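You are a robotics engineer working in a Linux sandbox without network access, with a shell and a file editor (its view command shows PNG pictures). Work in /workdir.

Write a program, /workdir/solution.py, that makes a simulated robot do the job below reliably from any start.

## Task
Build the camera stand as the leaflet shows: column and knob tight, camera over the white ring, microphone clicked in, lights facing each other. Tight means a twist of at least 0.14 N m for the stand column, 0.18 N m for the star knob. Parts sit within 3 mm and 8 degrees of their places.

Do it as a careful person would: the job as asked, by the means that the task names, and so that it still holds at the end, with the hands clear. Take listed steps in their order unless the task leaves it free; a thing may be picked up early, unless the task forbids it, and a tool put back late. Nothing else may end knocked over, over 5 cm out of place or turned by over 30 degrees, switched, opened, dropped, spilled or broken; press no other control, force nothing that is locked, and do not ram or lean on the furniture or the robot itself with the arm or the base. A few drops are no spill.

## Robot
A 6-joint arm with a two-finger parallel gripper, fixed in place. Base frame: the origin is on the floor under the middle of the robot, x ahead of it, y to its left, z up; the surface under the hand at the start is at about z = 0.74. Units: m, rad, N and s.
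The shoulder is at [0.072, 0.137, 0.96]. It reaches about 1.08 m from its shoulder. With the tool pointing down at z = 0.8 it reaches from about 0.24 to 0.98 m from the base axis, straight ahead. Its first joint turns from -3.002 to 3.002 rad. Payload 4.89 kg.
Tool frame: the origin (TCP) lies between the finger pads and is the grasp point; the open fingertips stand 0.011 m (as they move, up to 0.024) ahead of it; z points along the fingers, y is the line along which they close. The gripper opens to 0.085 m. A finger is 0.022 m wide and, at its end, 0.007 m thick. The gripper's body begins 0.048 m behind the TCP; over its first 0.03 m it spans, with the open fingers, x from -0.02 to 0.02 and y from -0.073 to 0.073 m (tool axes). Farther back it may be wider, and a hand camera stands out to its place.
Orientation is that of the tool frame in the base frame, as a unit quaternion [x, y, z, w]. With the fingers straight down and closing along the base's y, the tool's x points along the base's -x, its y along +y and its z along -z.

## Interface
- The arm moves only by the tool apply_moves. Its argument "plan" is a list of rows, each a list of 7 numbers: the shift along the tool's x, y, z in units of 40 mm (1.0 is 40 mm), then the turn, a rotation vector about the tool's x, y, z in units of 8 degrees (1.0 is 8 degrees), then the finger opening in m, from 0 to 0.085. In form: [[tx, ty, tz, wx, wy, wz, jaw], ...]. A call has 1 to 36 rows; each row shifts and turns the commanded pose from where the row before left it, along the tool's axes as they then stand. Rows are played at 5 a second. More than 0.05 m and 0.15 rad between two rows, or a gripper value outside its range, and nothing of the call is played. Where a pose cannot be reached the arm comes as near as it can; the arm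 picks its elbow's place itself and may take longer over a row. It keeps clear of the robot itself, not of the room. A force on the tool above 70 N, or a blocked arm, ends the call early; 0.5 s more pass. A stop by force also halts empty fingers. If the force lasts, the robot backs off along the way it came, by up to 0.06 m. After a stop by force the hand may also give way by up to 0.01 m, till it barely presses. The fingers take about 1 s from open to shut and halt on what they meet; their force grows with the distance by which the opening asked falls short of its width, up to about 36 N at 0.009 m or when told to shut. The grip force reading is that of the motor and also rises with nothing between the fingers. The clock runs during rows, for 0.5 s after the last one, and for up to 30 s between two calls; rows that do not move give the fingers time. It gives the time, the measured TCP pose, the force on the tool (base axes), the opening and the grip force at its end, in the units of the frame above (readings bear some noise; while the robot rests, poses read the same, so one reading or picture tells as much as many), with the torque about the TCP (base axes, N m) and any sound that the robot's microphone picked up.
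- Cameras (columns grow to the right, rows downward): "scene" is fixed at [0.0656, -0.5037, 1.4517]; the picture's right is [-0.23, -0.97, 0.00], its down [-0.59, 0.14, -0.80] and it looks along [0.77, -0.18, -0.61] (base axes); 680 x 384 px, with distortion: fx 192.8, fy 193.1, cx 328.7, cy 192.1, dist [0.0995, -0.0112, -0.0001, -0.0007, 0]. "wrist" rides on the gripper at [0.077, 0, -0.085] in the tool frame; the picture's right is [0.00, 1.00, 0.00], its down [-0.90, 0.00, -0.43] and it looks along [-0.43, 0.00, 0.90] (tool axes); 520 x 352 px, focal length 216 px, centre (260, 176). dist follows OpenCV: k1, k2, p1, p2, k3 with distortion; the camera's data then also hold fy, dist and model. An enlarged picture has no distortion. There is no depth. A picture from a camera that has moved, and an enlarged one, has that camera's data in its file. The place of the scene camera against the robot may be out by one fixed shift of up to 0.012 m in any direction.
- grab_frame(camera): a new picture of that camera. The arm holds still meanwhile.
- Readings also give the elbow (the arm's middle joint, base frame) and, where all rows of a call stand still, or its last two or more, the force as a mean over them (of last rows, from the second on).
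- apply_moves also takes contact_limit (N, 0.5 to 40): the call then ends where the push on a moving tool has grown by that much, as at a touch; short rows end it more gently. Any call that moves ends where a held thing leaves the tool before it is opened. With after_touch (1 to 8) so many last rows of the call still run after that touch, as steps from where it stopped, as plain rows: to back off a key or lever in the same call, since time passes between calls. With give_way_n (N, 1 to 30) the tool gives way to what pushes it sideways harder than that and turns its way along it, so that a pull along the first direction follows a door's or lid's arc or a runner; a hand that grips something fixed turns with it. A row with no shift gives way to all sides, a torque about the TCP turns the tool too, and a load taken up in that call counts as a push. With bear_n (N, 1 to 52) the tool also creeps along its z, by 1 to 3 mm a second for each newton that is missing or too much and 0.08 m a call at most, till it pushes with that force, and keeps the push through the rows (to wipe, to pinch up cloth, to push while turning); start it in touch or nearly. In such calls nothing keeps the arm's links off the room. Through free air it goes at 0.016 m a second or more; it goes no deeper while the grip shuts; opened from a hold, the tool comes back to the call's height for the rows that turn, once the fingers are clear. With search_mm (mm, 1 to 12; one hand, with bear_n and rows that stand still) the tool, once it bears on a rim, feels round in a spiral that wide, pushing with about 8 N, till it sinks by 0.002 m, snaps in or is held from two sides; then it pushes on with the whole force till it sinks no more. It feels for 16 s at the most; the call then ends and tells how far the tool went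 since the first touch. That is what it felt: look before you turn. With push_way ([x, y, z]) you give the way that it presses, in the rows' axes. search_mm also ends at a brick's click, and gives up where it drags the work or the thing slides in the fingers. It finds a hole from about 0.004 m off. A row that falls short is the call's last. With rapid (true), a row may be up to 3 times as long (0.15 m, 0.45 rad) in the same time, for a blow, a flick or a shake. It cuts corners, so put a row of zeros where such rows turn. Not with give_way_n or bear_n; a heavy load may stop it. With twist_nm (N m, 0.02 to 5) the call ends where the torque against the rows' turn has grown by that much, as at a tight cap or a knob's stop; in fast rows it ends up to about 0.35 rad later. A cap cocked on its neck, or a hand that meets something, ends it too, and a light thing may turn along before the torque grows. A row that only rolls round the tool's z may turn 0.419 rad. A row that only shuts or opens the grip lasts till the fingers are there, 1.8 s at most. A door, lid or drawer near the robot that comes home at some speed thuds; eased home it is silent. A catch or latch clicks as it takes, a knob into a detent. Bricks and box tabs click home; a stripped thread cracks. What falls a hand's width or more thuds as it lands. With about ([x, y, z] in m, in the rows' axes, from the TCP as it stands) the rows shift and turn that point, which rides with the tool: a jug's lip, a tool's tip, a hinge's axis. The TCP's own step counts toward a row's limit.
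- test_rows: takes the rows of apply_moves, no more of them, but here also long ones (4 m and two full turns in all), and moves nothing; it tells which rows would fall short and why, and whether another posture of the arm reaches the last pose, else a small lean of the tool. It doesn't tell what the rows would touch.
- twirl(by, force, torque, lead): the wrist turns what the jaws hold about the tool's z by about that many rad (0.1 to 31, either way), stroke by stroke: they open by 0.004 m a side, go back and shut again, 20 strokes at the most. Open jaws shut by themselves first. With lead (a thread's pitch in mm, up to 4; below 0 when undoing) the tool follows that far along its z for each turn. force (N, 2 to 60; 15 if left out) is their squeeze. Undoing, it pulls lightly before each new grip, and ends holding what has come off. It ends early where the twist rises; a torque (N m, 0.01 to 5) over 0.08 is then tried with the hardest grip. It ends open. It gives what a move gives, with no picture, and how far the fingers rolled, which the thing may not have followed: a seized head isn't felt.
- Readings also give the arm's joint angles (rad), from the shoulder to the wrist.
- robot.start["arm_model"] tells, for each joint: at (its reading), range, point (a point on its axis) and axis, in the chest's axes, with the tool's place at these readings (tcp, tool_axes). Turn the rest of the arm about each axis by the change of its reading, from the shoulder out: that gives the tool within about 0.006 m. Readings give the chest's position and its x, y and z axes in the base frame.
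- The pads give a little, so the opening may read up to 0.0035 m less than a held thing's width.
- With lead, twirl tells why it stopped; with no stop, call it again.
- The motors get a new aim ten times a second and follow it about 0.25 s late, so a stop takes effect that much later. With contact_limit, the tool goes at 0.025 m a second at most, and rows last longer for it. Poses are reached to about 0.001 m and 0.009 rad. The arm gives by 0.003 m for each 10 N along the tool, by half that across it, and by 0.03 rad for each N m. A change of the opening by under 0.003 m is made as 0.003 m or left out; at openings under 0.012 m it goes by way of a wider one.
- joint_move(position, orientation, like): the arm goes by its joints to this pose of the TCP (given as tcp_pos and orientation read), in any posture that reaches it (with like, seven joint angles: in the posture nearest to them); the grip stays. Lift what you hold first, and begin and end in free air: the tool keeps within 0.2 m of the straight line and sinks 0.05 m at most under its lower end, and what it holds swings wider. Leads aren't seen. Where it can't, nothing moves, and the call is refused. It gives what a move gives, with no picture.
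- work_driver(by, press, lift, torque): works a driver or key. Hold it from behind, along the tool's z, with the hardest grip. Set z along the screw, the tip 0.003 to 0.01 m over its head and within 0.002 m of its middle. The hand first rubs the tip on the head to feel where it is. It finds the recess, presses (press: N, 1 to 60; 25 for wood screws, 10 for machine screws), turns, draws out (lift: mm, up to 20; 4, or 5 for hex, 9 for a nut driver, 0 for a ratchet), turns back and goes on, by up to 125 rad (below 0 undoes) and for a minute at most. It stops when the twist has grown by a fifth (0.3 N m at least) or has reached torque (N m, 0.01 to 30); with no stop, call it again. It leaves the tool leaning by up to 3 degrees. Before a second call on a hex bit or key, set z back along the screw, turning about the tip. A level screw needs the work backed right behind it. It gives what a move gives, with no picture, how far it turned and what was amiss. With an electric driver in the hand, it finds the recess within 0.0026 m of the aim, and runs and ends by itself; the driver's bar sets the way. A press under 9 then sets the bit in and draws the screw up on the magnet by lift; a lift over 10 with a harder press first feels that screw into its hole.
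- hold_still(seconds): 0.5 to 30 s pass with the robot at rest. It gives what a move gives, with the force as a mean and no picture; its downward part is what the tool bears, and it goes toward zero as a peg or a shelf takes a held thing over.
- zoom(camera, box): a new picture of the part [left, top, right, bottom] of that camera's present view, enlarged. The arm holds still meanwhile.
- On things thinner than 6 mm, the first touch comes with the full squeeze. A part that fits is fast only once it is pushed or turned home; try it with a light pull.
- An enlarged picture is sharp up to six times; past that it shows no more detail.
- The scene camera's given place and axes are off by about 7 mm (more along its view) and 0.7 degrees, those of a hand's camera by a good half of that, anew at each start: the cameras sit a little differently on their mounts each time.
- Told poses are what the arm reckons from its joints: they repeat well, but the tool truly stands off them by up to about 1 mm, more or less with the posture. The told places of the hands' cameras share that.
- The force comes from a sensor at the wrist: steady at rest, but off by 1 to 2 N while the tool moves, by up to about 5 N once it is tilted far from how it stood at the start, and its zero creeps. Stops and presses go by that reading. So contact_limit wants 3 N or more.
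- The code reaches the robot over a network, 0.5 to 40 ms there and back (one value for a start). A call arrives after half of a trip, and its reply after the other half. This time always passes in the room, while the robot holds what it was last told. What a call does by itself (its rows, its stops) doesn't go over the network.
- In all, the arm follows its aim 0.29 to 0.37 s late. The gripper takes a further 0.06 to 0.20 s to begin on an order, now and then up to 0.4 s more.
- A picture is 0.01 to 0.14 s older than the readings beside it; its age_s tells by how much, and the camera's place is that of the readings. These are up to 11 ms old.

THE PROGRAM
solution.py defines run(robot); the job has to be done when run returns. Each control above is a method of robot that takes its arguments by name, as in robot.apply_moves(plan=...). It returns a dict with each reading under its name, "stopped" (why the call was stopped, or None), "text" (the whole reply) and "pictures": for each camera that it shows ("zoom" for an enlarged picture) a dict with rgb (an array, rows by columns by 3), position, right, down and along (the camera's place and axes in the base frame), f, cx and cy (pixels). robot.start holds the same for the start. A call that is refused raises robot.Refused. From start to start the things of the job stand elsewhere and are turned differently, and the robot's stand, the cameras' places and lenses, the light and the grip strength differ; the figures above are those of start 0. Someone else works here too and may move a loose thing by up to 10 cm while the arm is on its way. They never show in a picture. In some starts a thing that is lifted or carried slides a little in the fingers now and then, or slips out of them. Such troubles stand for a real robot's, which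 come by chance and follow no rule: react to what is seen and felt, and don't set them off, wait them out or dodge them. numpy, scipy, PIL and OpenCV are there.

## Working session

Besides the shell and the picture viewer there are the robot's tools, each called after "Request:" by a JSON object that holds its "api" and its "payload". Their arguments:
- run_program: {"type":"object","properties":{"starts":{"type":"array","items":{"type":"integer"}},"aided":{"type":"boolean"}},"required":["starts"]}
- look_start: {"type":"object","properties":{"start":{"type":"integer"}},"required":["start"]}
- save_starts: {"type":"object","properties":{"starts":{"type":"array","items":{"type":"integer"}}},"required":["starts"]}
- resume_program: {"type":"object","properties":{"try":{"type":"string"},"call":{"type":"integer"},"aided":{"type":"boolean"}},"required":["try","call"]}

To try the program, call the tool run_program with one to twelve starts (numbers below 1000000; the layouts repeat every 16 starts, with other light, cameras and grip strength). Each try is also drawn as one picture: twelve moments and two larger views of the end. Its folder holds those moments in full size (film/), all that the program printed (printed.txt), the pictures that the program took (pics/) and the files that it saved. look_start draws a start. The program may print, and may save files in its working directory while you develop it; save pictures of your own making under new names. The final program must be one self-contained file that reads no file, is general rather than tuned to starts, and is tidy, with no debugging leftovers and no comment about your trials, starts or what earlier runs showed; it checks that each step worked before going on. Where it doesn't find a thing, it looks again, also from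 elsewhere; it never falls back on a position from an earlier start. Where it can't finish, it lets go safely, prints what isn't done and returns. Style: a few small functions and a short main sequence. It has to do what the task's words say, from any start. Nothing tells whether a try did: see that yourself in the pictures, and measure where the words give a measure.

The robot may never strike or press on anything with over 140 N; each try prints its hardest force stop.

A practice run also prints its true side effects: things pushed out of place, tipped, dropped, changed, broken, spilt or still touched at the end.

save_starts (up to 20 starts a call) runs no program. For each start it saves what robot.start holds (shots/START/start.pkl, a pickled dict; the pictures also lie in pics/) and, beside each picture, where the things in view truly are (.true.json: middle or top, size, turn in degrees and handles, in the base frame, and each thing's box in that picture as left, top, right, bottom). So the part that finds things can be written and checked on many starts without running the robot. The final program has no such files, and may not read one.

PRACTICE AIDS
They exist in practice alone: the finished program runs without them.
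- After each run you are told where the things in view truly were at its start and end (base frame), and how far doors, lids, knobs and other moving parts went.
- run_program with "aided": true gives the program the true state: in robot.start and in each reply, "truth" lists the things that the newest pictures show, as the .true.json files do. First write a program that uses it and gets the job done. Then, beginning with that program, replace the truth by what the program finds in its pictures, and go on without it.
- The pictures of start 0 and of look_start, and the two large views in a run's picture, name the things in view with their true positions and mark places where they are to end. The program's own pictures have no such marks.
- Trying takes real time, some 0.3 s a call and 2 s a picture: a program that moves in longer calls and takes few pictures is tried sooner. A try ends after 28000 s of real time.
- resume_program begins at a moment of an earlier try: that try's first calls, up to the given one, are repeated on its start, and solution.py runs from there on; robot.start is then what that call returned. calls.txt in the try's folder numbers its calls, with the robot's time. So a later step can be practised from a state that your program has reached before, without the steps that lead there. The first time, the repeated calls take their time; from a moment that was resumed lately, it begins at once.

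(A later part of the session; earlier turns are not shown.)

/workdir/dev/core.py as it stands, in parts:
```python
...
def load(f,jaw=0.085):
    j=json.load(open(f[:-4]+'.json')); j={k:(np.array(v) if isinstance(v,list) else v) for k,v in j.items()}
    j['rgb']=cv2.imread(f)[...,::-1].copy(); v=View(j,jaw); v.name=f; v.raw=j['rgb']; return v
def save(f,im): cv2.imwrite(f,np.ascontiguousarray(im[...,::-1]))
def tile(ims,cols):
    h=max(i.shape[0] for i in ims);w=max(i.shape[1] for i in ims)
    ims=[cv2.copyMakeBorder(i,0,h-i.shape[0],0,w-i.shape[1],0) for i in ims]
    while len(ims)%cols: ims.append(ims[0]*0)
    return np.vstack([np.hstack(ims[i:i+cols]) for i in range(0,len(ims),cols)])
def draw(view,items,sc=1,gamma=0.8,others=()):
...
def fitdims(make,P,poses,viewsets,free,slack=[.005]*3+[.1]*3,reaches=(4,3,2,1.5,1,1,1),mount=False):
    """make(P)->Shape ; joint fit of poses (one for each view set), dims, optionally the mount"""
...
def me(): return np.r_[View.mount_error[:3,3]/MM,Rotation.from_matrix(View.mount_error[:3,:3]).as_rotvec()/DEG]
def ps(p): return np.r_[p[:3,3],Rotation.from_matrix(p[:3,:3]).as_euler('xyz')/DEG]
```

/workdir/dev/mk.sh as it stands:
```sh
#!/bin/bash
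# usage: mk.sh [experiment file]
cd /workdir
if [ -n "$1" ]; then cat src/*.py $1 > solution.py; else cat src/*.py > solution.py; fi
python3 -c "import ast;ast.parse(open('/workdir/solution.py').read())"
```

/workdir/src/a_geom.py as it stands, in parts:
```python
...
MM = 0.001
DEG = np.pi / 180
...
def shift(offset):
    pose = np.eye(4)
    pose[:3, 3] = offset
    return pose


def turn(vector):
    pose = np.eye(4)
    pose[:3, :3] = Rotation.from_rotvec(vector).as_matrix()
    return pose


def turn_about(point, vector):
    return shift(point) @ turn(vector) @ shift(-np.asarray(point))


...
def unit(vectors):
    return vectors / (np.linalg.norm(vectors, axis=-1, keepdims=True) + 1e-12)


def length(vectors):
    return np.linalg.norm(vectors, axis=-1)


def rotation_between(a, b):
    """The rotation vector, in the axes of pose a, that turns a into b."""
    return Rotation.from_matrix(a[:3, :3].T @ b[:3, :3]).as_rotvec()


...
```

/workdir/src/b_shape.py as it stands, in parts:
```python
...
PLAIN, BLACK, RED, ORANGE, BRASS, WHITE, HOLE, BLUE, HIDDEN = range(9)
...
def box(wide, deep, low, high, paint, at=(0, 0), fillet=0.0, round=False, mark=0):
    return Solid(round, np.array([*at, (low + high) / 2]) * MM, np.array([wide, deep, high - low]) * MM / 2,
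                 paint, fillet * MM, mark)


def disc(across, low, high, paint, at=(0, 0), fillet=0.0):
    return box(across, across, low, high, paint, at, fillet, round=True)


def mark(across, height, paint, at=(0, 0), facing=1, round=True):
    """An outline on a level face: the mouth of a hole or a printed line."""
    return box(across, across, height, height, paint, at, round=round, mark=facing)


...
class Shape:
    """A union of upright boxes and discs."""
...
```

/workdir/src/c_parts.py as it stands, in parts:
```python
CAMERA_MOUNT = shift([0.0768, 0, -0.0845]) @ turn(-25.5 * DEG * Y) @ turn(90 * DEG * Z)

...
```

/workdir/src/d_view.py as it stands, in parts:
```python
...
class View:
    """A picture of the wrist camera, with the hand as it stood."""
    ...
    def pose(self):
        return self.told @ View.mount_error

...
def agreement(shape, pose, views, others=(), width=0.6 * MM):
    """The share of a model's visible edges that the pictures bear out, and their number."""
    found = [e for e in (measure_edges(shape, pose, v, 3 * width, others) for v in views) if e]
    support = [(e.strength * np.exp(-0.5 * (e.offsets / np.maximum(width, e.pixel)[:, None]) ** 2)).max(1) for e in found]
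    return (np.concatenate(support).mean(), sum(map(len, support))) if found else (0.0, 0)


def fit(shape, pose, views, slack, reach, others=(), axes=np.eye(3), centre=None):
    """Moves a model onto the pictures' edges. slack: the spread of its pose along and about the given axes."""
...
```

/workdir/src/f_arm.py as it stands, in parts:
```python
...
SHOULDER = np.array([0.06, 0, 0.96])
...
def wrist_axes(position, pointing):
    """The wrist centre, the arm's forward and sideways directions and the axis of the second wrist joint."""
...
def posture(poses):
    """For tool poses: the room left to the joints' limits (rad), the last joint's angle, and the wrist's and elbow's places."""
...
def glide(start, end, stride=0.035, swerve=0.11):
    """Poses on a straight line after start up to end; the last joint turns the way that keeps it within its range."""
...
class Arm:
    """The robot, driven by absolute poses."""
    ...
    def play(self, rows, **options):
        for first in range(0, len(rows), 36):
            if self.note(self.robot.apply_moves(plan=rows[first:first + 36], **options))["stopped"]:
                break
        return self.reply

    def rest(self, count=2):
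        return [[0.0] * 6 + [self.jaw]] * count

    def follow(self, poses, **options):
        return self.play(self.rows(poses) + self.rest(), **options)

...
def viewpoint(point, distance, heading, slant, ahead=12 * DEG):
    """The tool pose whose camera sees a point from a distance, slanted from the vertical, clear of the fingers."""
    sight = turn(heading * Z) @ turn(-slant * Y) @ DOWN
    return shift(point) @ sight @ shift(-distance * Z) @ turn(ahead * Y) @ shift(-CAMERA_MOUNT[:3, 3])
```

```bash
cat /workdir/runs/*_start14/printed.txt
```

```text
skip 150 25
skip 0 62
skip 0 62
stand column [0.595 0.114 0.763] 12
skip 45 62
stop collar [0.787 0.231 0.753] 15
brass washer [0.648 0.085 0.752] 19
film light [0.669 0.182 0.776] 23
star knob [ 0.587 -0.367  0.763] 27
skip -45 62
counterweight [ 0.486 -0.408  0.759] 30
skip -45 62
cube camera [ 0.725 -0.437  0.77 ] 33
skip 0 0
skip -45 62
microphone [ 0.691 -0.366  0.759] 35
skip -45 62
camera arm [ 0.67  -0.579  0.764] 38
skip 0 0
skip 45 62
skip -45 62
[ 0.0766 -0.0001 -0.0842  0.0008 -0.0008  0.      0.0004 -0.0008  0.0037 -0.0031  0.0054 -0.0024  0.0016]
[0.0003 0.0004 0.0002 0.001  0.0008 0.0009 0.0021 0.0026 0.0116 0.0156 0.0172 0.013  0.0014]
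[0.0773 0.0008 0.0847 0.0031 0.0023 0.0023 0.0097 0.0118 0.0477 0.0736 0.0712 0.0568 0.0049]
0.085 231.7 0.0851 0.1
0.05 233.8 0.0504 0.0
0.03 235.7 0.0304 0.1
0.014 237.6 0.0144 0.1
0 239.5 0.0 22.9
time_s: 243.6
tcp_pos: [0.558, -0.1308, 0.8011]
orientation: [0.003, 1.0, -0.003, 0.0]
force: [-0.5, 0.3, -0.1]
mean force: [-0.12, -0.08, -0.31]
moment: [-0.05, -0.08, 0.02]
grip_width: 0.0
finger_force: 22.6
joint angles: [-0.518, 0.382, 0.0, 2.107, 2.491, 1.576, -0.511]
elbow: [0.201, -0.0721, 1.3541]
joints allow a turn about the tool's z of: [3.491, -2.443]
chest position: [-0.0, -0.0001, 0.96]
chest axes: [[1.0, 0.0, 0.0], [0.0, 1.0, 0.0], [0.0, 0.0, 1.0]]
time_s: 245.5
tcp_pos: [0.558, -0.1307, 0.7827]
orientation: [0.003, 1.0, -0.003, -0.001]
force: [-0.2, 0.2, 0.6]
moment: [-0.03, -0.09, 0.01]
grip_width: 0.0
finger_force: 22.8
joint angles: [-0.518, 0.424, 0.0, 2.115, 2.541, 1.576, -0.511]
elbow: [0.2151, -0.0799, 1.3471]
joints allow a turn about the tool's z of: [3.491, -2.443]
chest position: [-0.0, -0.0001, 0.96]
chest axes: [[1.0, 0.0, 0.0], [0.0, 1.0, 0.0], [0.0, 0.0, 1.0]]
stopped in row 7: the force on the tool changed by as much as was asked; the commanded pose now lies on the row's line, as far along as the tool got
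[0.5579, -0.1307, 0.7827] [-0.2, 0.5, 0.5]
[0.5579, -0.1307, 0.7827] [-0.6, 0.1, 0.3]
[0.5579, -0.1308, 0.7827] [-0.9, 0.5, 2.8]
[0.5579, -0.1308, 0.7826] [-1.3, 0.8, 5.2]
[0.5579, -0.1308, 0.7826] [-2.1, 1.1, 7.9]
[0.5579, -0.1308, 0.7826] [-2.0, 1.1, 8.0]
[0.5581, -0.1307, 0.7895] [0.0, 0.2, -0.1]
[0.5582, -0.1307, 0.7896] [0.0, 0.1, -0.2]
[0.5591, -0.1313, 0.7896] [0.4, 0.4, -0.6]
[0.5591, -0.1313, 0.7896] [0.4, 0.3, -0.6]
[0.5591, -0.1313, 0.7896] [0.2, 0.2, -0.8]
time_s: 261.8
tcp_pos: [0.5592, -0.1314, 0.7824]
orientation: [0.003, 1.0, -0.003, 0.0]
force: [-2.3, 1.0, 8.0]
mean force: [-1.91, 1.09, 7.48]
moment: [0.03, -0.06, 0.02]
grip_width: 0.0
finger_force: 21.1
joint angles: [-0.517, 0.428, 0.0, 2.11, 2.539, 1.576, -0.511]
elbow: [0.216, -0.0809, 1.3472]
joints allow a turn about the tool's z of: [3.491, -2.443]
chest position: [-0.0002, -0.0001, 0.96]
chest axes: [[1.0, 0.0, 0.0002], [0.0, 1.0, -0.0001], [-0.0002, 0.0001, 1.0]]
[0.5592, -0.1314, 0.7824] [-2.4, 1.1, 7.9]
[0.5594, -0.1311, 0.7892] [-0.6, 0.6, -0.4]
```

```bash
cd /workdir; cat > dev/e2.py <<'E'
def run(robot):
    np.set_printoptions(precision=4,suppress=True,linewidth=200)
    a=Arm(robot)
    b=np.array([0.599,-0.13,0.76])
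    def err(goal): return np.r_[(a.pose[:3,3]-goal[:3,3])/MM,rotation_between(goal,a.pose)/DEG].round(2)
    for yaw,tilt in ((0,0),(90,0),(-90,0),(160,0),(0,45),(70,45),(-70,45),(-140,25),(0,0)):
        goal=viewpoint(b,.33,yaw*DEG,tilt*DEG)
        path=glide(a.pose,goal); t=a.reply['time_s']
        a.follow(path)
        print(yaw,tilt,len(path),round(a.reply['time_s']-t,1),posture(path)[0].min().round(2),err(goal),[l for l in a.reply['text'].split('\n') if ':' not in l or 'row' in l])
        a.play(a.rest(3)); print('      ',err(goal))
        a.follow([goal]); print('      ',err(goal))
        a.follow([goal]); print('      ',err(goal))
E
dev/mk.sh dev/e2.py
```

```text
(no output)
```

Request:
{"api": "run_program", "payload": {"starts": [14], "aided": true}}

```text
start 14: the program ran to its end; ended at 88 s after 38 calls; force stops 0; side effects: none; picture: runs/007_start14/film.png
truly, at the start (base frame, m): camera stand base middle [0.599, -0.13, 0.76], turned -92.0 degrees; stop collar middle [0.787, 0.231, 0.753], turned -108.0 degrees; camera arm middle [0.67, -0.579, 0.764], turned 120.0 degrees; brass washer middle [0.648, 0.085, 0.752], turned -18.0 degrees; counterweight middle [0.486, -0.408, 0.759], turned -179.0 degrees; cube camera middle [0.725, -0.437, 0.77], turned -50.0 degrees; lamp post middle [0.728, 0.24, 0.798], turned -90.0 degrees; film light middle [0.669, 0.182, 0.776], turned 150.0 degrees; lamp post middle [0.728, 0.18, 0.798], turned -90.0 degrees; film light middle [0.584, 0.346, 0.754], turned -1.0 degrees; stand column middle [0.595, 0.114, 0.763], turned 173.0 degrees; star knob middle [0.587, -0.367, 0.763], turned -111.0 degrees; microphone middle [0.691, -0.366, 0.759], turned 69.0 degrees; white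 parts board middle [0.613, 0.16, 0.754], turned -90.0 degrees
truly, at the end (base frame, m): camera stand base middle [0.599, -0.13, 0.76], turned -92.0 degrees; stop collar middle [0.787, 0.231, 0.753], turned -108.0 degrees; camera arm middle [0.67, -0.579, 0.764], turned 120.0 degrees; brass washer middle [0.648, 0.085, 0.752], turned -18.0 degrees; counterweight middle [0.486, -0.408, 0.759], turned -179.0 degrees; cube camera middle [0.725, -0.437, 0.77], turned -50.0 degrees; lamp post middle [0.728, 0.24, 0.798], turned -90.0 degrees; film light middle [0.669, 0.182, 0.776], turned 150.0 degrees; lamp post middle [0.728, 0.18, 0.798], turned -90.0 degrees; film light middle [0.584, 0.346, 0.754], turned -1.0 degrees; stand column middle [0.595, 0.114, 0.763], turned 173.0 degrees; star knob middle [0.587, -0.367, 0.763], turned -111.0 degrees; microphone middle [0.691, -0.366, 0.759], turned 69.0 degrees; white parts board middle [0.613, 0.16, 0.754], turned -90.0 degrees; camera stand leaflet middle [0.993, -0.273, 0.873], turned -76.0 degrees; cream parts board middle [0.613, -0.44, 0.75], turned -90.0 degrees
0 0 7 2.5 0.77 [-0.65 -0.6  -0.68 -0.02 -0.29  0.23] []
       [-0.75 -0.5  -0.58 -0.02 -0.29  0.23]
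       [ 0.45 -0.1   0.62 -0.09  0.4  -0.24]
       [ 0.15  0.2  -0.48  0.22  0.06  0.14]
90 0 17 4.5 0.77 [-0.1   0.25  0.02  0.17 -0.31 -0.06] []
       [-0.1   0.25  0.02  0.17 -0.31 -0.06]
       [ 0.    0.45  0.02  0.1   0.42 -0.15]
       [ 0.1   0.25  0.02 -0.28 -0.06  0.3 ]
-90 0 30 7.0 0.77 [ 0.4  -0.45 -0.28 -0.3   0.17 -0.28] []
       [ 0.4  -0.45 -0.18 -0.3   0.17 -0.28]
       [ 0.    0.45 -0.08  0.19  0.01 -0.22]
       [-0.4  -0.65 -0.08  0.05 -0.06  0.33]
160 0 22 5.5 0.02 [0.38 0.42 0.32 0.15 0.1  0.06] []
       [ 0.38  0.42  0.22  0.13 -0.01  0.06]
       [-0.42 -0.18  0.12  0.15  0.1   0.06]
       [-0.42 -0.18  0.12  0.15  0.1   0.06]
0 45 38 9.3 0.09 [ 0.21  0.2   0.09  0.44  0.37 -0.13] []
       [ 0.21  0.2   0.09  0.3   0.37 -0.21]
       [ 0.21  0.1   0.09  0.11 -0.1  -0.03]
       [ 0.21  0.2   0.09  0.11 -0.1  -0.03]
70 45 19 4.9 0.12 [ 0.04 -0.5  -1.01 -0.18 -0.17  0.02] []
       [ 0.04 -0.5  -1.01 -0.11 -0.26  0.  ]
       [-0.16 -0.2   0.09 -0.11 -0.26  0.  ]
       [ 0.84  0.4  -0.01 -0.08  0.48 -0.04]
-70 45 40 9.8 0.44 [-0.46  0.2   1.09 -0.    0.12  0.13] []
       [-0.46  0.1   1.09 -0.    0.12  0.13]
       [-0.36 -0.1  -0.01 -0.    0.12  0.13]
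       [ 0.34  0.7  -0.01 -0.    0.12  0.13]
-140 25 15 4.0 0.49 [ 0.45 -0.13 -0.42 -0.26 -0.04  0.02] []
       [ 0.45 -0.03 -0.42 -0.26 -0.04  0.02]
       [-0.25 -0.23  0.38  0.15  0.1  -0.17]
       [-0.25 -0.33  0.38  0.15  0.1  -0.17]
0 0 25 6.1 0.96 [ 0.25  0.1  -0.38  0.44 -0.07  0.16] []
       [ 0.25  0.1  -0.38  0.43 -0.07  0.28]
       [ 0.35  0.   -0.38 -0.02  0.17  0.23]
       [ 0.25  0.4   0.52  0.04  0.17 -0.34]
```

```bash
cat /workdir/runs/007_start14/printed.txt
```

```text
0 0 7 2.5 0.77 [-0.65 -0.6  -0.68 -0.02 -0.29  0.23] []
       [-0.75 -0.5  -0.58 -0.02 -0.29  0.23]
       [ 0.45 -0.1   0.62 -0.09  0.4  -0.24]
       [ 0.15  0.2  -0.48  0.22  0.06  0.14]
90 0 17 4.5 0.77 [-0.1   0.25  0.02  0.17 -0.31 -0.06] []
       [-0.1   0.25  0.02  0.17 -0.31 -0.06]
       [ 0.    0.45  0.02  0.1   0.42 -0.15]
       [ 0.1   0.25  0.02 -0.28 -0.06  0.3 ]
-90 0 30 7.0 0.77 [ 0.4  -0.45 -0.28 -0.3   0.17 -0.28] []
       [ 0.4  -0.45 -0.18 -0.3   0.17 -0.28]
       [ 0.    0.45 -0.08  0.19  0.01 -0.22]
       [-0.4  -0.65 -0.08  0.05 -0.06  0.33]
160 0 22 5.5 0.02 [0.38 0.42 0.32 0.15 0.1  0.06] []
       [ 0.38  0.42  0.22  0.13 -0.01  0.06]
       [-0.42 -0.18  0.12  0.15  0.1   0.06]
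       [-0.42 -0.18  0.12  0.15  0.1   0.06]
0 45 38 9.3 0.09 [ 0.21  0.2   0.09  0.44  0.37 -0.13] []
       [ 0.21  0.2   0.09  0.3   0.37 -0.21]
       [ 0.21  0.1   0.09  0.11 -0.1  -0.03]
       [ 0.21  0.2   0.09  0.11 -0.1  -0.03]
70 45 19 4.9 0.12 [ 0.04 -0.5  -1.01 -0.18 -0.17  0.02] []
       [ 0.04 -0.5  -1.01 -0.11 -0.26  0.  ]
       [-0.16 -0.2   0.09 -0.11 -0.26  0.  ]
       [ 0.84  0.4  -0.01 -0.08  0.48 -0.04]
-70 45 40 9.8 0.44 [-0.46  0.2   1.09 -0.    0.12  0.13] []
       [-0.46  0.1   1.09 -0.    0.12  0.13]
       [-0.36 -0.1  -0.01 -0.    0.12  0.13]
       [ 0.34  0.7  -0.01 -0.    0.12  0.13]
-140 25 15 4.0 0.49 [ 0.45 -0.13 -0.42 -0.26 -0.04  0.02] []
       [ 0.45 -0.03 -0.42 -0.26 -0.04  0.02]
       [-0.25 -0.23  0.38  0.15  0.1  -0.17]
       [-0.25 -0.33  0.38  0.15  0.1  -0.17]
0 0 25 6.1 0.96 [ 0.25  0.1  -0.38  0.44 -0.07  0.16] []
       [ 0.25  0.1  -0.38  0.43 -0.07  0.28]
       [ 0.35  0.   -0.38 -0.02  0.17  0.23]
       [ 0.25  0.4   0.52  0.04  0.17 -0.34]
```

```bash
cd /workdir; sed -i 's/CAMERA_MOUNT = shift(\[0.0768, 0, -0.0845\])/CAMERA_MOUNT = shift([0.0767, 0, -0.0843])/' src/c_parts.py; cat > dev/d1.py <<'E'
from core import *
V=[load(f) for f in sorted(glob.glob('/workdir/runs/006_start14/pics/*.png')) if 'scene' not in f][1:]
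def mk(p):
    return Shape(box(280, 220, 0, p['h'], PLAIN), disc(p['fd'], p['h'], p['fh'], PLAIN, (0, p['sy'])), disc(p['sd'], p['fh'], p['sh'], PLAIN, (0, p['sy'])),
             mark(p['ro'], p['h'], WHITE, (0, p['ry'])), mark(p['ri'], p['h'], HOLE, (0, p['ry'])),
             *[s for x in (-p['x'], p['x']) for s in (box(p['w'], p['w'], p['h'], p['t'], BLACK, (x, p['y'])), mark(p['m'], p['t'], HOLE, (x, p['y']), round=False))],spacing=3)
P=dict(h=17,fd=43,fh=23,sy=70,sd=10,sh=35,ro=102,ri=94,ry=-45,x=115,y=-45,w=26,t=41,m=18)
pose=shift([.599,-.13,.74])@turn(-92*DEG*Z)
P,(pose,)=fitdims(mk,P,[pose],[V[:12]],['h'],slack=[.005]*3+[.002,.002,.1],reaches=(8,6,5,4,3,2),mount=True)
print(ps(pose),me())
P,(pose,)=fitdims(mk,P,[pose],[V[:12]],list(P),slack=[.005]*3+[.002,.002,.1],reaches=(2,1.5,1,1,1),mount=True)
print(ps(pose),me())
np.save('/workdir/dev/m14.npy',View.mount_error)
save('/workdir/dev/t.png',tile([draw(v,[(mk(P),pose)]) for v in V[:12]],3))
E
cd dev; time python3 d1.py
```

```text
{'h': 16.62}
[  0.5976  -0.1306   0.7423  -0.613   -0.1972 -91.7163] [-0.2259  2.5201 -8.2703 -0.149   0.0698 -0.4593]
{'h': 16.47, 'fd': 43.36, 'fh': 22.05, 'sy': 71.1, 'sd': 7.66, 'sh': 35.45, 'ro': 101.98, 'ri': 94.75, 'ry': -45.16, 'x': 116.45, 'y': -45.22, 'w': 25.91, 't': 38.32, 'm': 17.02}
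[  0.5976  -0.1305   0.7425  -0.5168  -0.0622 -91.8382] [-0.1532  2.8783 -8.7589 -0.1175  0.0196 -0.311 ]
real	0m4.353s
user	0m4.284s
sys	0m0.237s
```

View /workdir/dev/t.png

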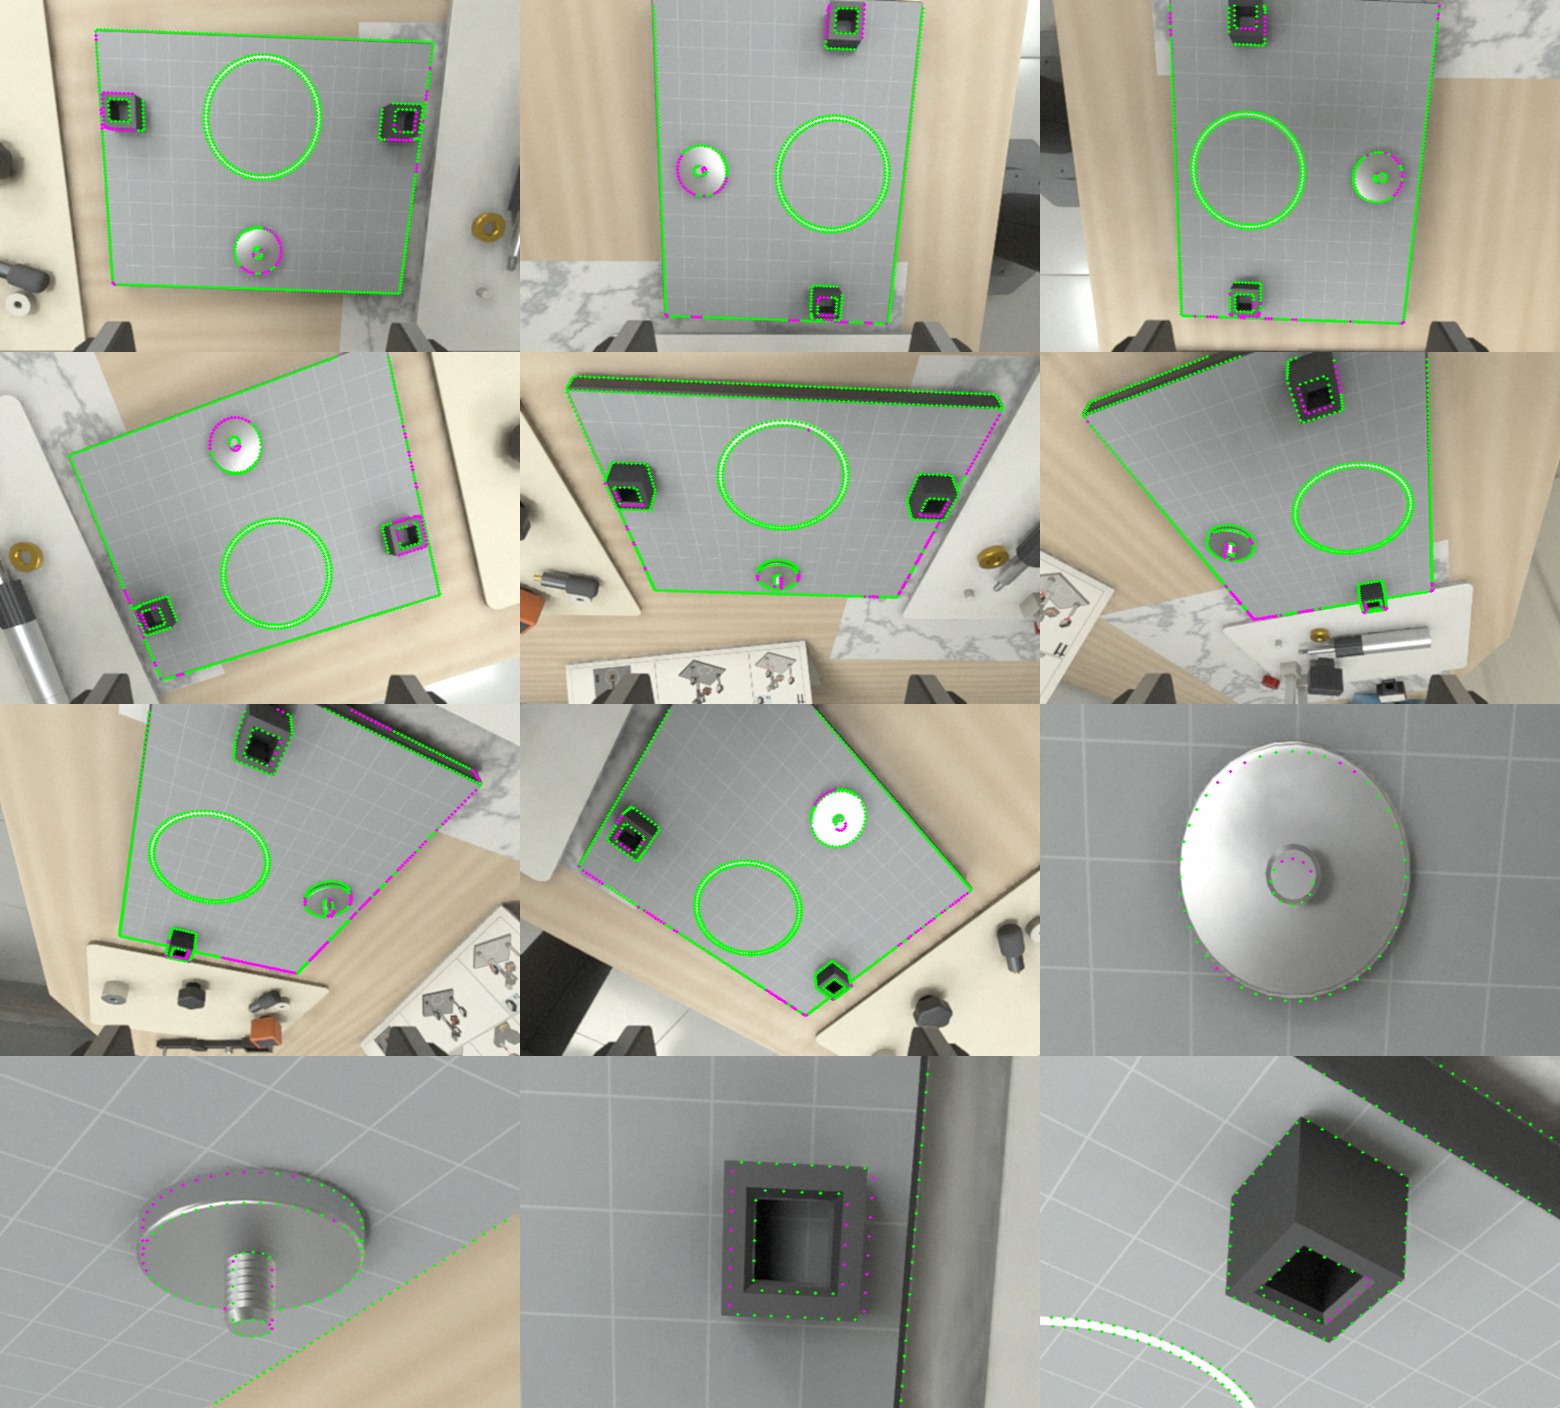

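```bash
cd /workdir/dev; cat > d2.py <<'E'
from core import *
from scipy.optimize import least_squares
def matches(V):
    sift=cv2.SIFT_create(contrastThreshold=0.008,enable_precise_upscale=True)
    F=[]
    for v in V:
        k,d=sift.detectAndCompute(cv2.cvtColor(v.raw,cv2.COLOR_RGB2GRAY),None); F.append((np.array([x.pt for x in k]).reshape(-1,2),d))
    M=[]
    for i in range(len(V)):
        for j in range(i):
            if len(F[i][0])<5 or len(F[j][0])<5: continue
            ms=[a for a,b in cv2.BFMatcher().knnMatch(F[i][1],F[j][1],k=2) if a.distance<0.75*b.distance]
            if len(ms)<4: continue
            a=F[i][0][[x.queryIdx for x in ms]];b=F[j][0][[x.trainIdx for x in ms]]
            r,P=tri(V,i,j,a,b,View.mount_error,1)
            ok=(abs(r)<3)&(abs(P[:,2]-.8)<.1)&(length(V[i].told[:3,3]-V[j].told[:3,3])>.05)
            if ok.sum()>=4: M.append((i,j,a[ok],b[ok]))
    return M
def tri(V,i,j,a,b,E,k,D=None):
    out=[]
    for n,u in ((i,a),(j,b)):
        v=V[n]; T=v.told@E if D is None else D[n]@v.told@E
        out+= [T[:3,3],unit(np.c_[(u-v.centre)/(v.focal*k),np.ones(len(u))]@T[:3,:3].T)]
    t1,d1,t2,d2=out; n=np.cross(d1,d2); s=length(n)
    return n@(t1-t2)/s*1000, t1+d1*((np.cross(t2-t1,d2)*n).sum(1)/s**2)[:,None]
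if __name__=='__main__':
  for run,m in (('006_start14',np.load('m14.npy')),('005_start3',shift([-.001,-.0017,0])@turn([0,.009,0]))):
    V=[load(f) for f in sorted(glob.glob(f'/workdir/runs/{run}/pics/*.png')) if 'scene' not in f][1:]
    View.mount_error=m; M=matches(V)
    for usef in (0,1):
        res=lambda x: np.concatenate([tri(V,*mm,m@shift(x[:3])@turn(x[3:6]),1+usef*x[6])[0] for mm in M])
        x=np.zeros(7)
        for sc in (1,.3): x=least_squares(res,x,loss='cauchy',f_scale=sc,x_scale=1e-3).x
        View.mount_error=m@shift(x[:3])@turn(x[3:6]); r=res(x); print(run,len(r),np.median(abs(r)),me(),x[6])
        P=np.concatenate([tri(V,*mm,View.mount_error,1+usef*x[6])[1] for mm in M]); P=P[(abs(r)<.5)&(abs(P[:,2]-.74)<.004)]; print('  table',np.median(P[:,2]),len(P))
        if not usef: np.save(f'mf_{run}.npy',View.mount_error)
E
time python3 d2.py
```

```text
006_start14 699 0.5667878203938557 [-0.1914  0.8438 -5.3345 -0.2885  0.0267 -0.3601] 0.0
  table 0.7398053966744819 165
006_start14 699 0.5735726225604066 [-0.262   0.7366 -4.6371 -0.2928  0.0286 -0.3584] -0.0016726157626946682
  table 0.7398308500361142 166
005_start3 727 0.4617516114639386 [-1.1644 -1.8388  2.3976  0.1243  0.5374  0.1128] 0.0
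  table 0.7396475622315267 247
005_start3 727 0.46112001754069626 [-1.1681 -1.8343  2.3265  0.1244  0.5381  0.1126] 0.00020771551818781696
  table 0.7396446795020114 247
real	0m23.346s
user	0m37.336s
sys	0m1.008s
```

```bash
cd /workdir/dev; cat > d1.py <<'E'
from core import *
def mk(p):
    return Shape(box(p['W'], p['D'], 0, p['h'], PLAIN), disc(p['fd'], p['h'], p['fh'], PLAIN, (0, p['sy'])), disc(p['sd'], p['fh'], p['sh'], PLAIN, (0, p['sy'])),
             mark(p['ro'], p['h'], WHITE, (0, p['ry'])), mark(p['ri'], p['h'], HOLE, (0, p['ry'])),
             *[s for x in (-p['x'], p['x']) for s in (box(p['w'], p['w'], p['h'], p['t'], BLACK, (x, p['y'])), mark(p['m'], p['t'], HOLE, (x, p['y']), round=False))],spacing=3)
for run,pose,sl in (('005_start3',shift([.576,-.135,.74])@turn(-89*DEG*Z),slice(0,9)),('006_start14',shift([.599,-.13,.74])@turn(-92*DEG*Z),slice(0,12))):
    V=[load(f) for f in sorted(glob.glob(f'/workdir/runs/{run}/pics/*.png')) if 'scene' not in f][1:][sl]
    View.mount_error=np.load(f'mf_{run}.npy')
    P=dict(W=280,D=220,h=18,fd=43,fh=23,sy=70,sd=10,sh=36,ro=102,ri=94,ry=-45,x=115,y=-45,w=26,t=41,m=18)
    P,(pose,)=fitdims(mk,P,[pose],[V],list(P),slack=[.005,.005,1e-6,1e-5,1e-5,.1],reaches=(3,2,1.5,1,1,1))
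    print(ps(pose),me())
    for v in V: 
        p=fit(mk(P),pose,[v],[.002]*3+[1e-5,1e-5,.01],2*MM); print('  ',(p[:3,3]-pose[:3,3])/MM,rotation_between(pose,p)/DEG,agreement(mk(P),p,[v]))
save('/workdir/dev/t.png',tile([draw(v,[(mk(P),pose)]) for v in V[6:12]],3))
E
time python3 d1.py
```

```text
{'W': 276.27, 'D': 217.17, 'h': 19.25, 'fd': 42.79, 'fh': 24.43, 'sy': 71.11, 'sd': 8.14, 'sh': 37.75, 'ro': 101.29, 'ri': 92.6, 'ry': -43.8, 'x': 115.08, 'y': -43.93, 'w': 25.73, 't': 39.3, 'm': 14.37}
[  0.5759  -0.1353   0.74     0.0001   0.     -89.0405] [-1.1644 -1.8388  2.3976  0.1243  0.5374  0.1128]
   [ 0.1184 -0.0741 -0.1949] [ 0.      0.     -0.0716] (np.float64(0.6945143285597197), 534)
   [-0.0784 -0.1814 -0.6874] [-0.     -0.     -0.1791] (np.float64(0.6412301370773154), 537)
   [-0.0326 -0.2983 -0.3111] [ 0.     -0.     -0.0595] (np.float64(0.6485337226571435), 706)
   [-0.0186  0.3704 -0.4011] [-0.      0.      0.1495] (np.float64(0.6237446536928204), 524)
   [-0.1358 -0.0446 -0.3289] [-0.     -0.     -0.0104] (np.float64(0.6337877741406258), 525)
   [0.2351 0.0514 0.2843] [-0.      0.      0.0048] (np.float64(0.7965296902288331), 56)
   [-1.3715  0.1887  1.2369] [ 0.     -0.      0.0454] (np.float64(0.3812548166458721), 121)
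   [-0.051  -0.0219  1.18  ] [-0.    -0.     0.013] (np.float64(0.6149267283183666), 65)
   [-0.2783 -0.0469  0.3411] [-0.    -0.     0.012] (np.float64(0.8482523122108016), 85)
{'W': 276.82, 'D': 217.33, 'h': 19.15, 'fd': 42.99, 'fh': 24.33, 'sy': 70.74, 'sd': 7.98, 'sh': 37.72, 'ro': 100.97, 'ri': 93.8, 'ry': -44.42, 'x': 115.19, 'y': -44.18, 'w': 25.58, 't': 40.88, 'm': 17.18}
[  0.5974  -0.1304   0.74    -0.0004  -0.0001 -91.7612] [-0.1914  0.8438 -5.3345 -0.2885  0.0267 -0.3601]
   [-0.0721 -0.1993 -0.3586] [-0.     -0.     -0.0158] (np.float64(0.6778846005095166), 718)
   [ 0.1947 -0.3981 -0.0652] [-0.     -0.     -0.0494] (np.float64(0.6951051354409598), 632)
   [-0.3182 -0.0534 -0.309 ] [-0.     -0.     -0.0244] (np.float64(0.6910164523426641), 623)
   [-0.0071  0.2117 -0.5105] [-0.     -0.     -0.0452] (np.float64(0.653919183289522), 701)
   [ 0.2039  0.3201 -0.6896] [-0.     -0.     -0.1921] (np.float64(0.6091215910716711), 838)
   [-0.0232  0.266  -0.4428] [ 0.      0.     -0.0524] (np.float64(0.6937296805588384), 729)
   [-0.5675  0.9299  1.4141] [-0.     -0.     -0.1011] (np.float64(0.6697455902843771), 735)
   [0.6958 0.2219 0.6589] [ 0.     -0.     -0.0602] (np.float64(0.7379518484834406), 684)
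   [-0.1028  0.2172  1.4672] [-0.      0.      0.0217] (np.float64(0.7931890521443525), 57)
   [-1.4531  2.2999  1.1912] [-0.     -0.     -0.0236] (np.float64(0.5118170546228422), 129)
   [-0.074  -0.3556  1.2127] [-0.     -0.     -0.0381] (np.float64(0.7503906408653486), 72)
   [-0.9115  1.421   1.6543] [-0.     -0.     -0.0476] (np.float64(0.821572415319314), 136)
real	0m5.996s
user	0m6.001s
sys	0m0.176s
```

View /workdir/dev/t.png

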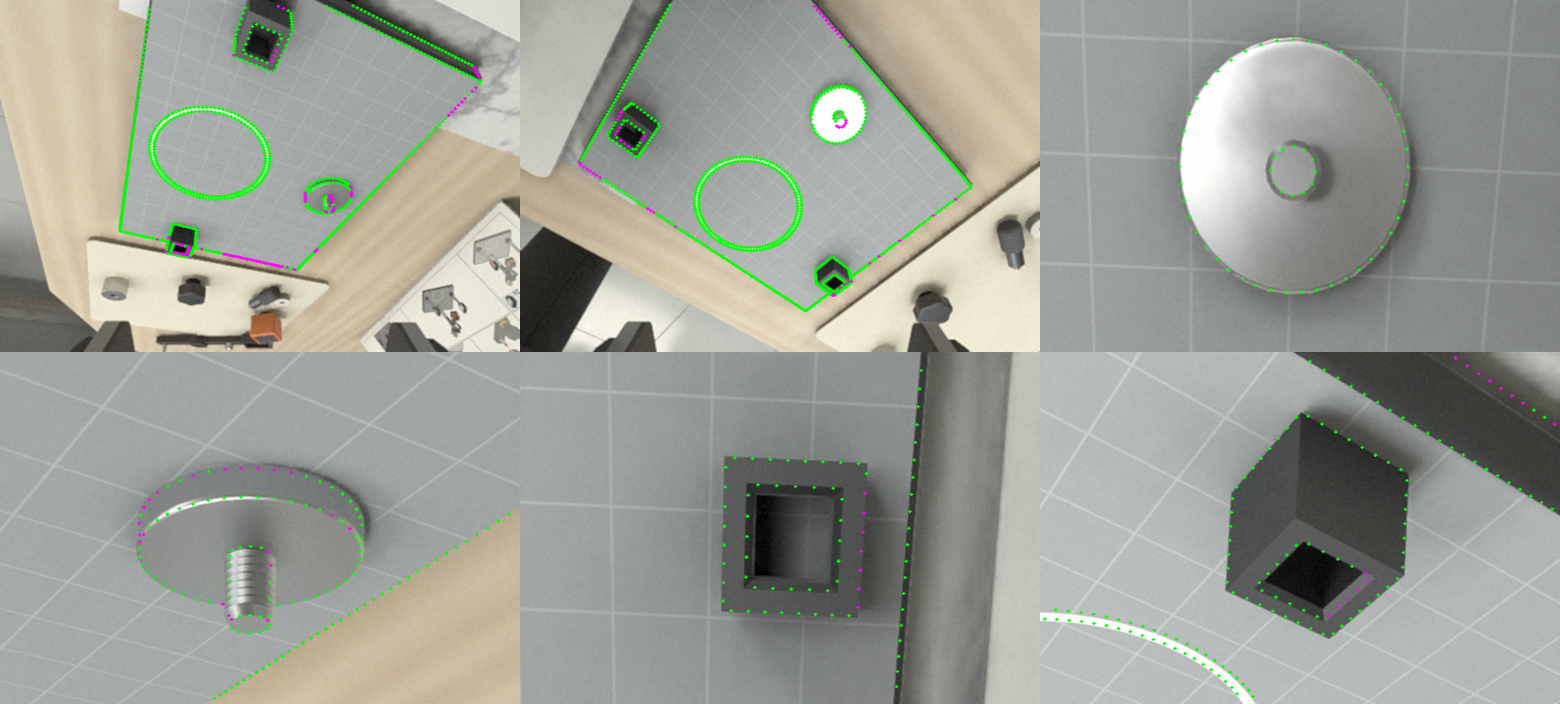

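```bash
cd /workdir/dev; cat > d3.py <<'E'
from d2 import *
def axes(tool):
    room,roll,J=posture(tool); w,fw,sd,ax=wrist_axes(tool[:3,3],tool[:3,2])
    return [(SHOULDER,Z),(SHOULDER,sd),(J[3],sd),(J[1],sd),(J[0],ax)],J
def D(v,q):
    T=np.eye(4)
    A,J=v.ax
    for (p,a),d in zip(A,q[:5]): T=T@turn_about(p,a*d)
    return shift(q[5]*unit(J[3]-SHOULDER)+q[6]*unit(J[2]-J[3])+q[7]*unit(J[1]-J[2])+q[8]*unit(J[0]-J[1]))@T
for run in ('006_start14','005_start3'):
    m=np.load(f'mf_{run}.npy')
    V=[load(f) for f in sorted(glob.glob(f'/workdir/runs/{run}/pics/*.png')) if 'scene' not in f][1:]
    for v in V: v.ax=axes(v.tool)
    View.mount_error=m; M=matches(V)
    for mask in ([0]*9,[0,1,1,1,1,0,0,0,0],[0]+[1]*8):
        def res(x):
            Ds=[D(v,x[6:]*mask) for v in V]
            return np.concatenate([tri(V,*mm,m@shift(x[:3])@turn(x[3:6]),1,Ds)[0] for mm in M]+[x[6:]/.01])
        x=np.zeros(15)
        for sc in (.4,): x=least_squares(res,x,loss='cauchy',f_scale=sc,x_scale=1e-3,max_nfev=15).x
        View.mount_error=m@shift(x[:3])@turn(x[3:6]); r=res(x); print(run,len(r),np.median(abs(r)),me(),x[6:]*1000)
E
time python3 d3.py
```

```text
006_start14 748 0.5847071187167474 [-0.3497  0.9834 -4.8052 -0.2477  0.0385 -0.3467] [0. 0. 0. 0. 0. 0. 0. 0. 0.]
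006_start14 748 0.43611851548716063 [-0.5619  1.5113 -4.4481 -0.1383  0.0972 -0.3044] [-0.      1.443  -2.1897  0.3686  1.7392  0.      0.      0.      0.    ]
006_start14 748 0.0004082581932867285 [  -0.0001  137.0136 -109.2353   -0.1029    0.0197   -0.3384] [   0.        0.0031   -0.0022    0.0061    0.0009 -424.6661 -391.6921 -133.1948  -99.9224]
005_start3 738 0.46067488810185153 [-1.1136 -1.698   2.4063  0.1445  0.5263  0.1233] [0. 0. 0. 0. 0. 0. 0. 0. 0.]
005_start3 738 0.43638033293583517 [-1.0209 -1.296   1.9813  0.1813  0.5092  0.0949] [ 0.     -1.9867  1.3386  0.6563 -0.4798  0.      0.      0.      0.    ]
005_start3 738 0.0004004953671217133 [  -0.0009  136.9944 -109.2164    0.2041    0.4865    0.1239] [  -0.       -0.0014    0.0008    0.0005   -0.0001 -424.6145 -391.644  -133.1796  -99.9091]
real	0m24.344s
user	0m37.891s
sys	0m0.793s
```

```bash
cd /workdir/dev; cat > d4.py <<'E'
from core import *
V=[load(f) for f in sorted(glob.glob(f'/workdir/runs/006_start14/pics/*.png')) if 'scene' not in f][1:]
save('t.png',tile([v.raw for v in V[12:15]+V[19:22]+V[33:39]],3))
save('t2.png',tile([v.raw for v in V[39:]],3))
E
python3 d4.py
```

```text
(no output)
```

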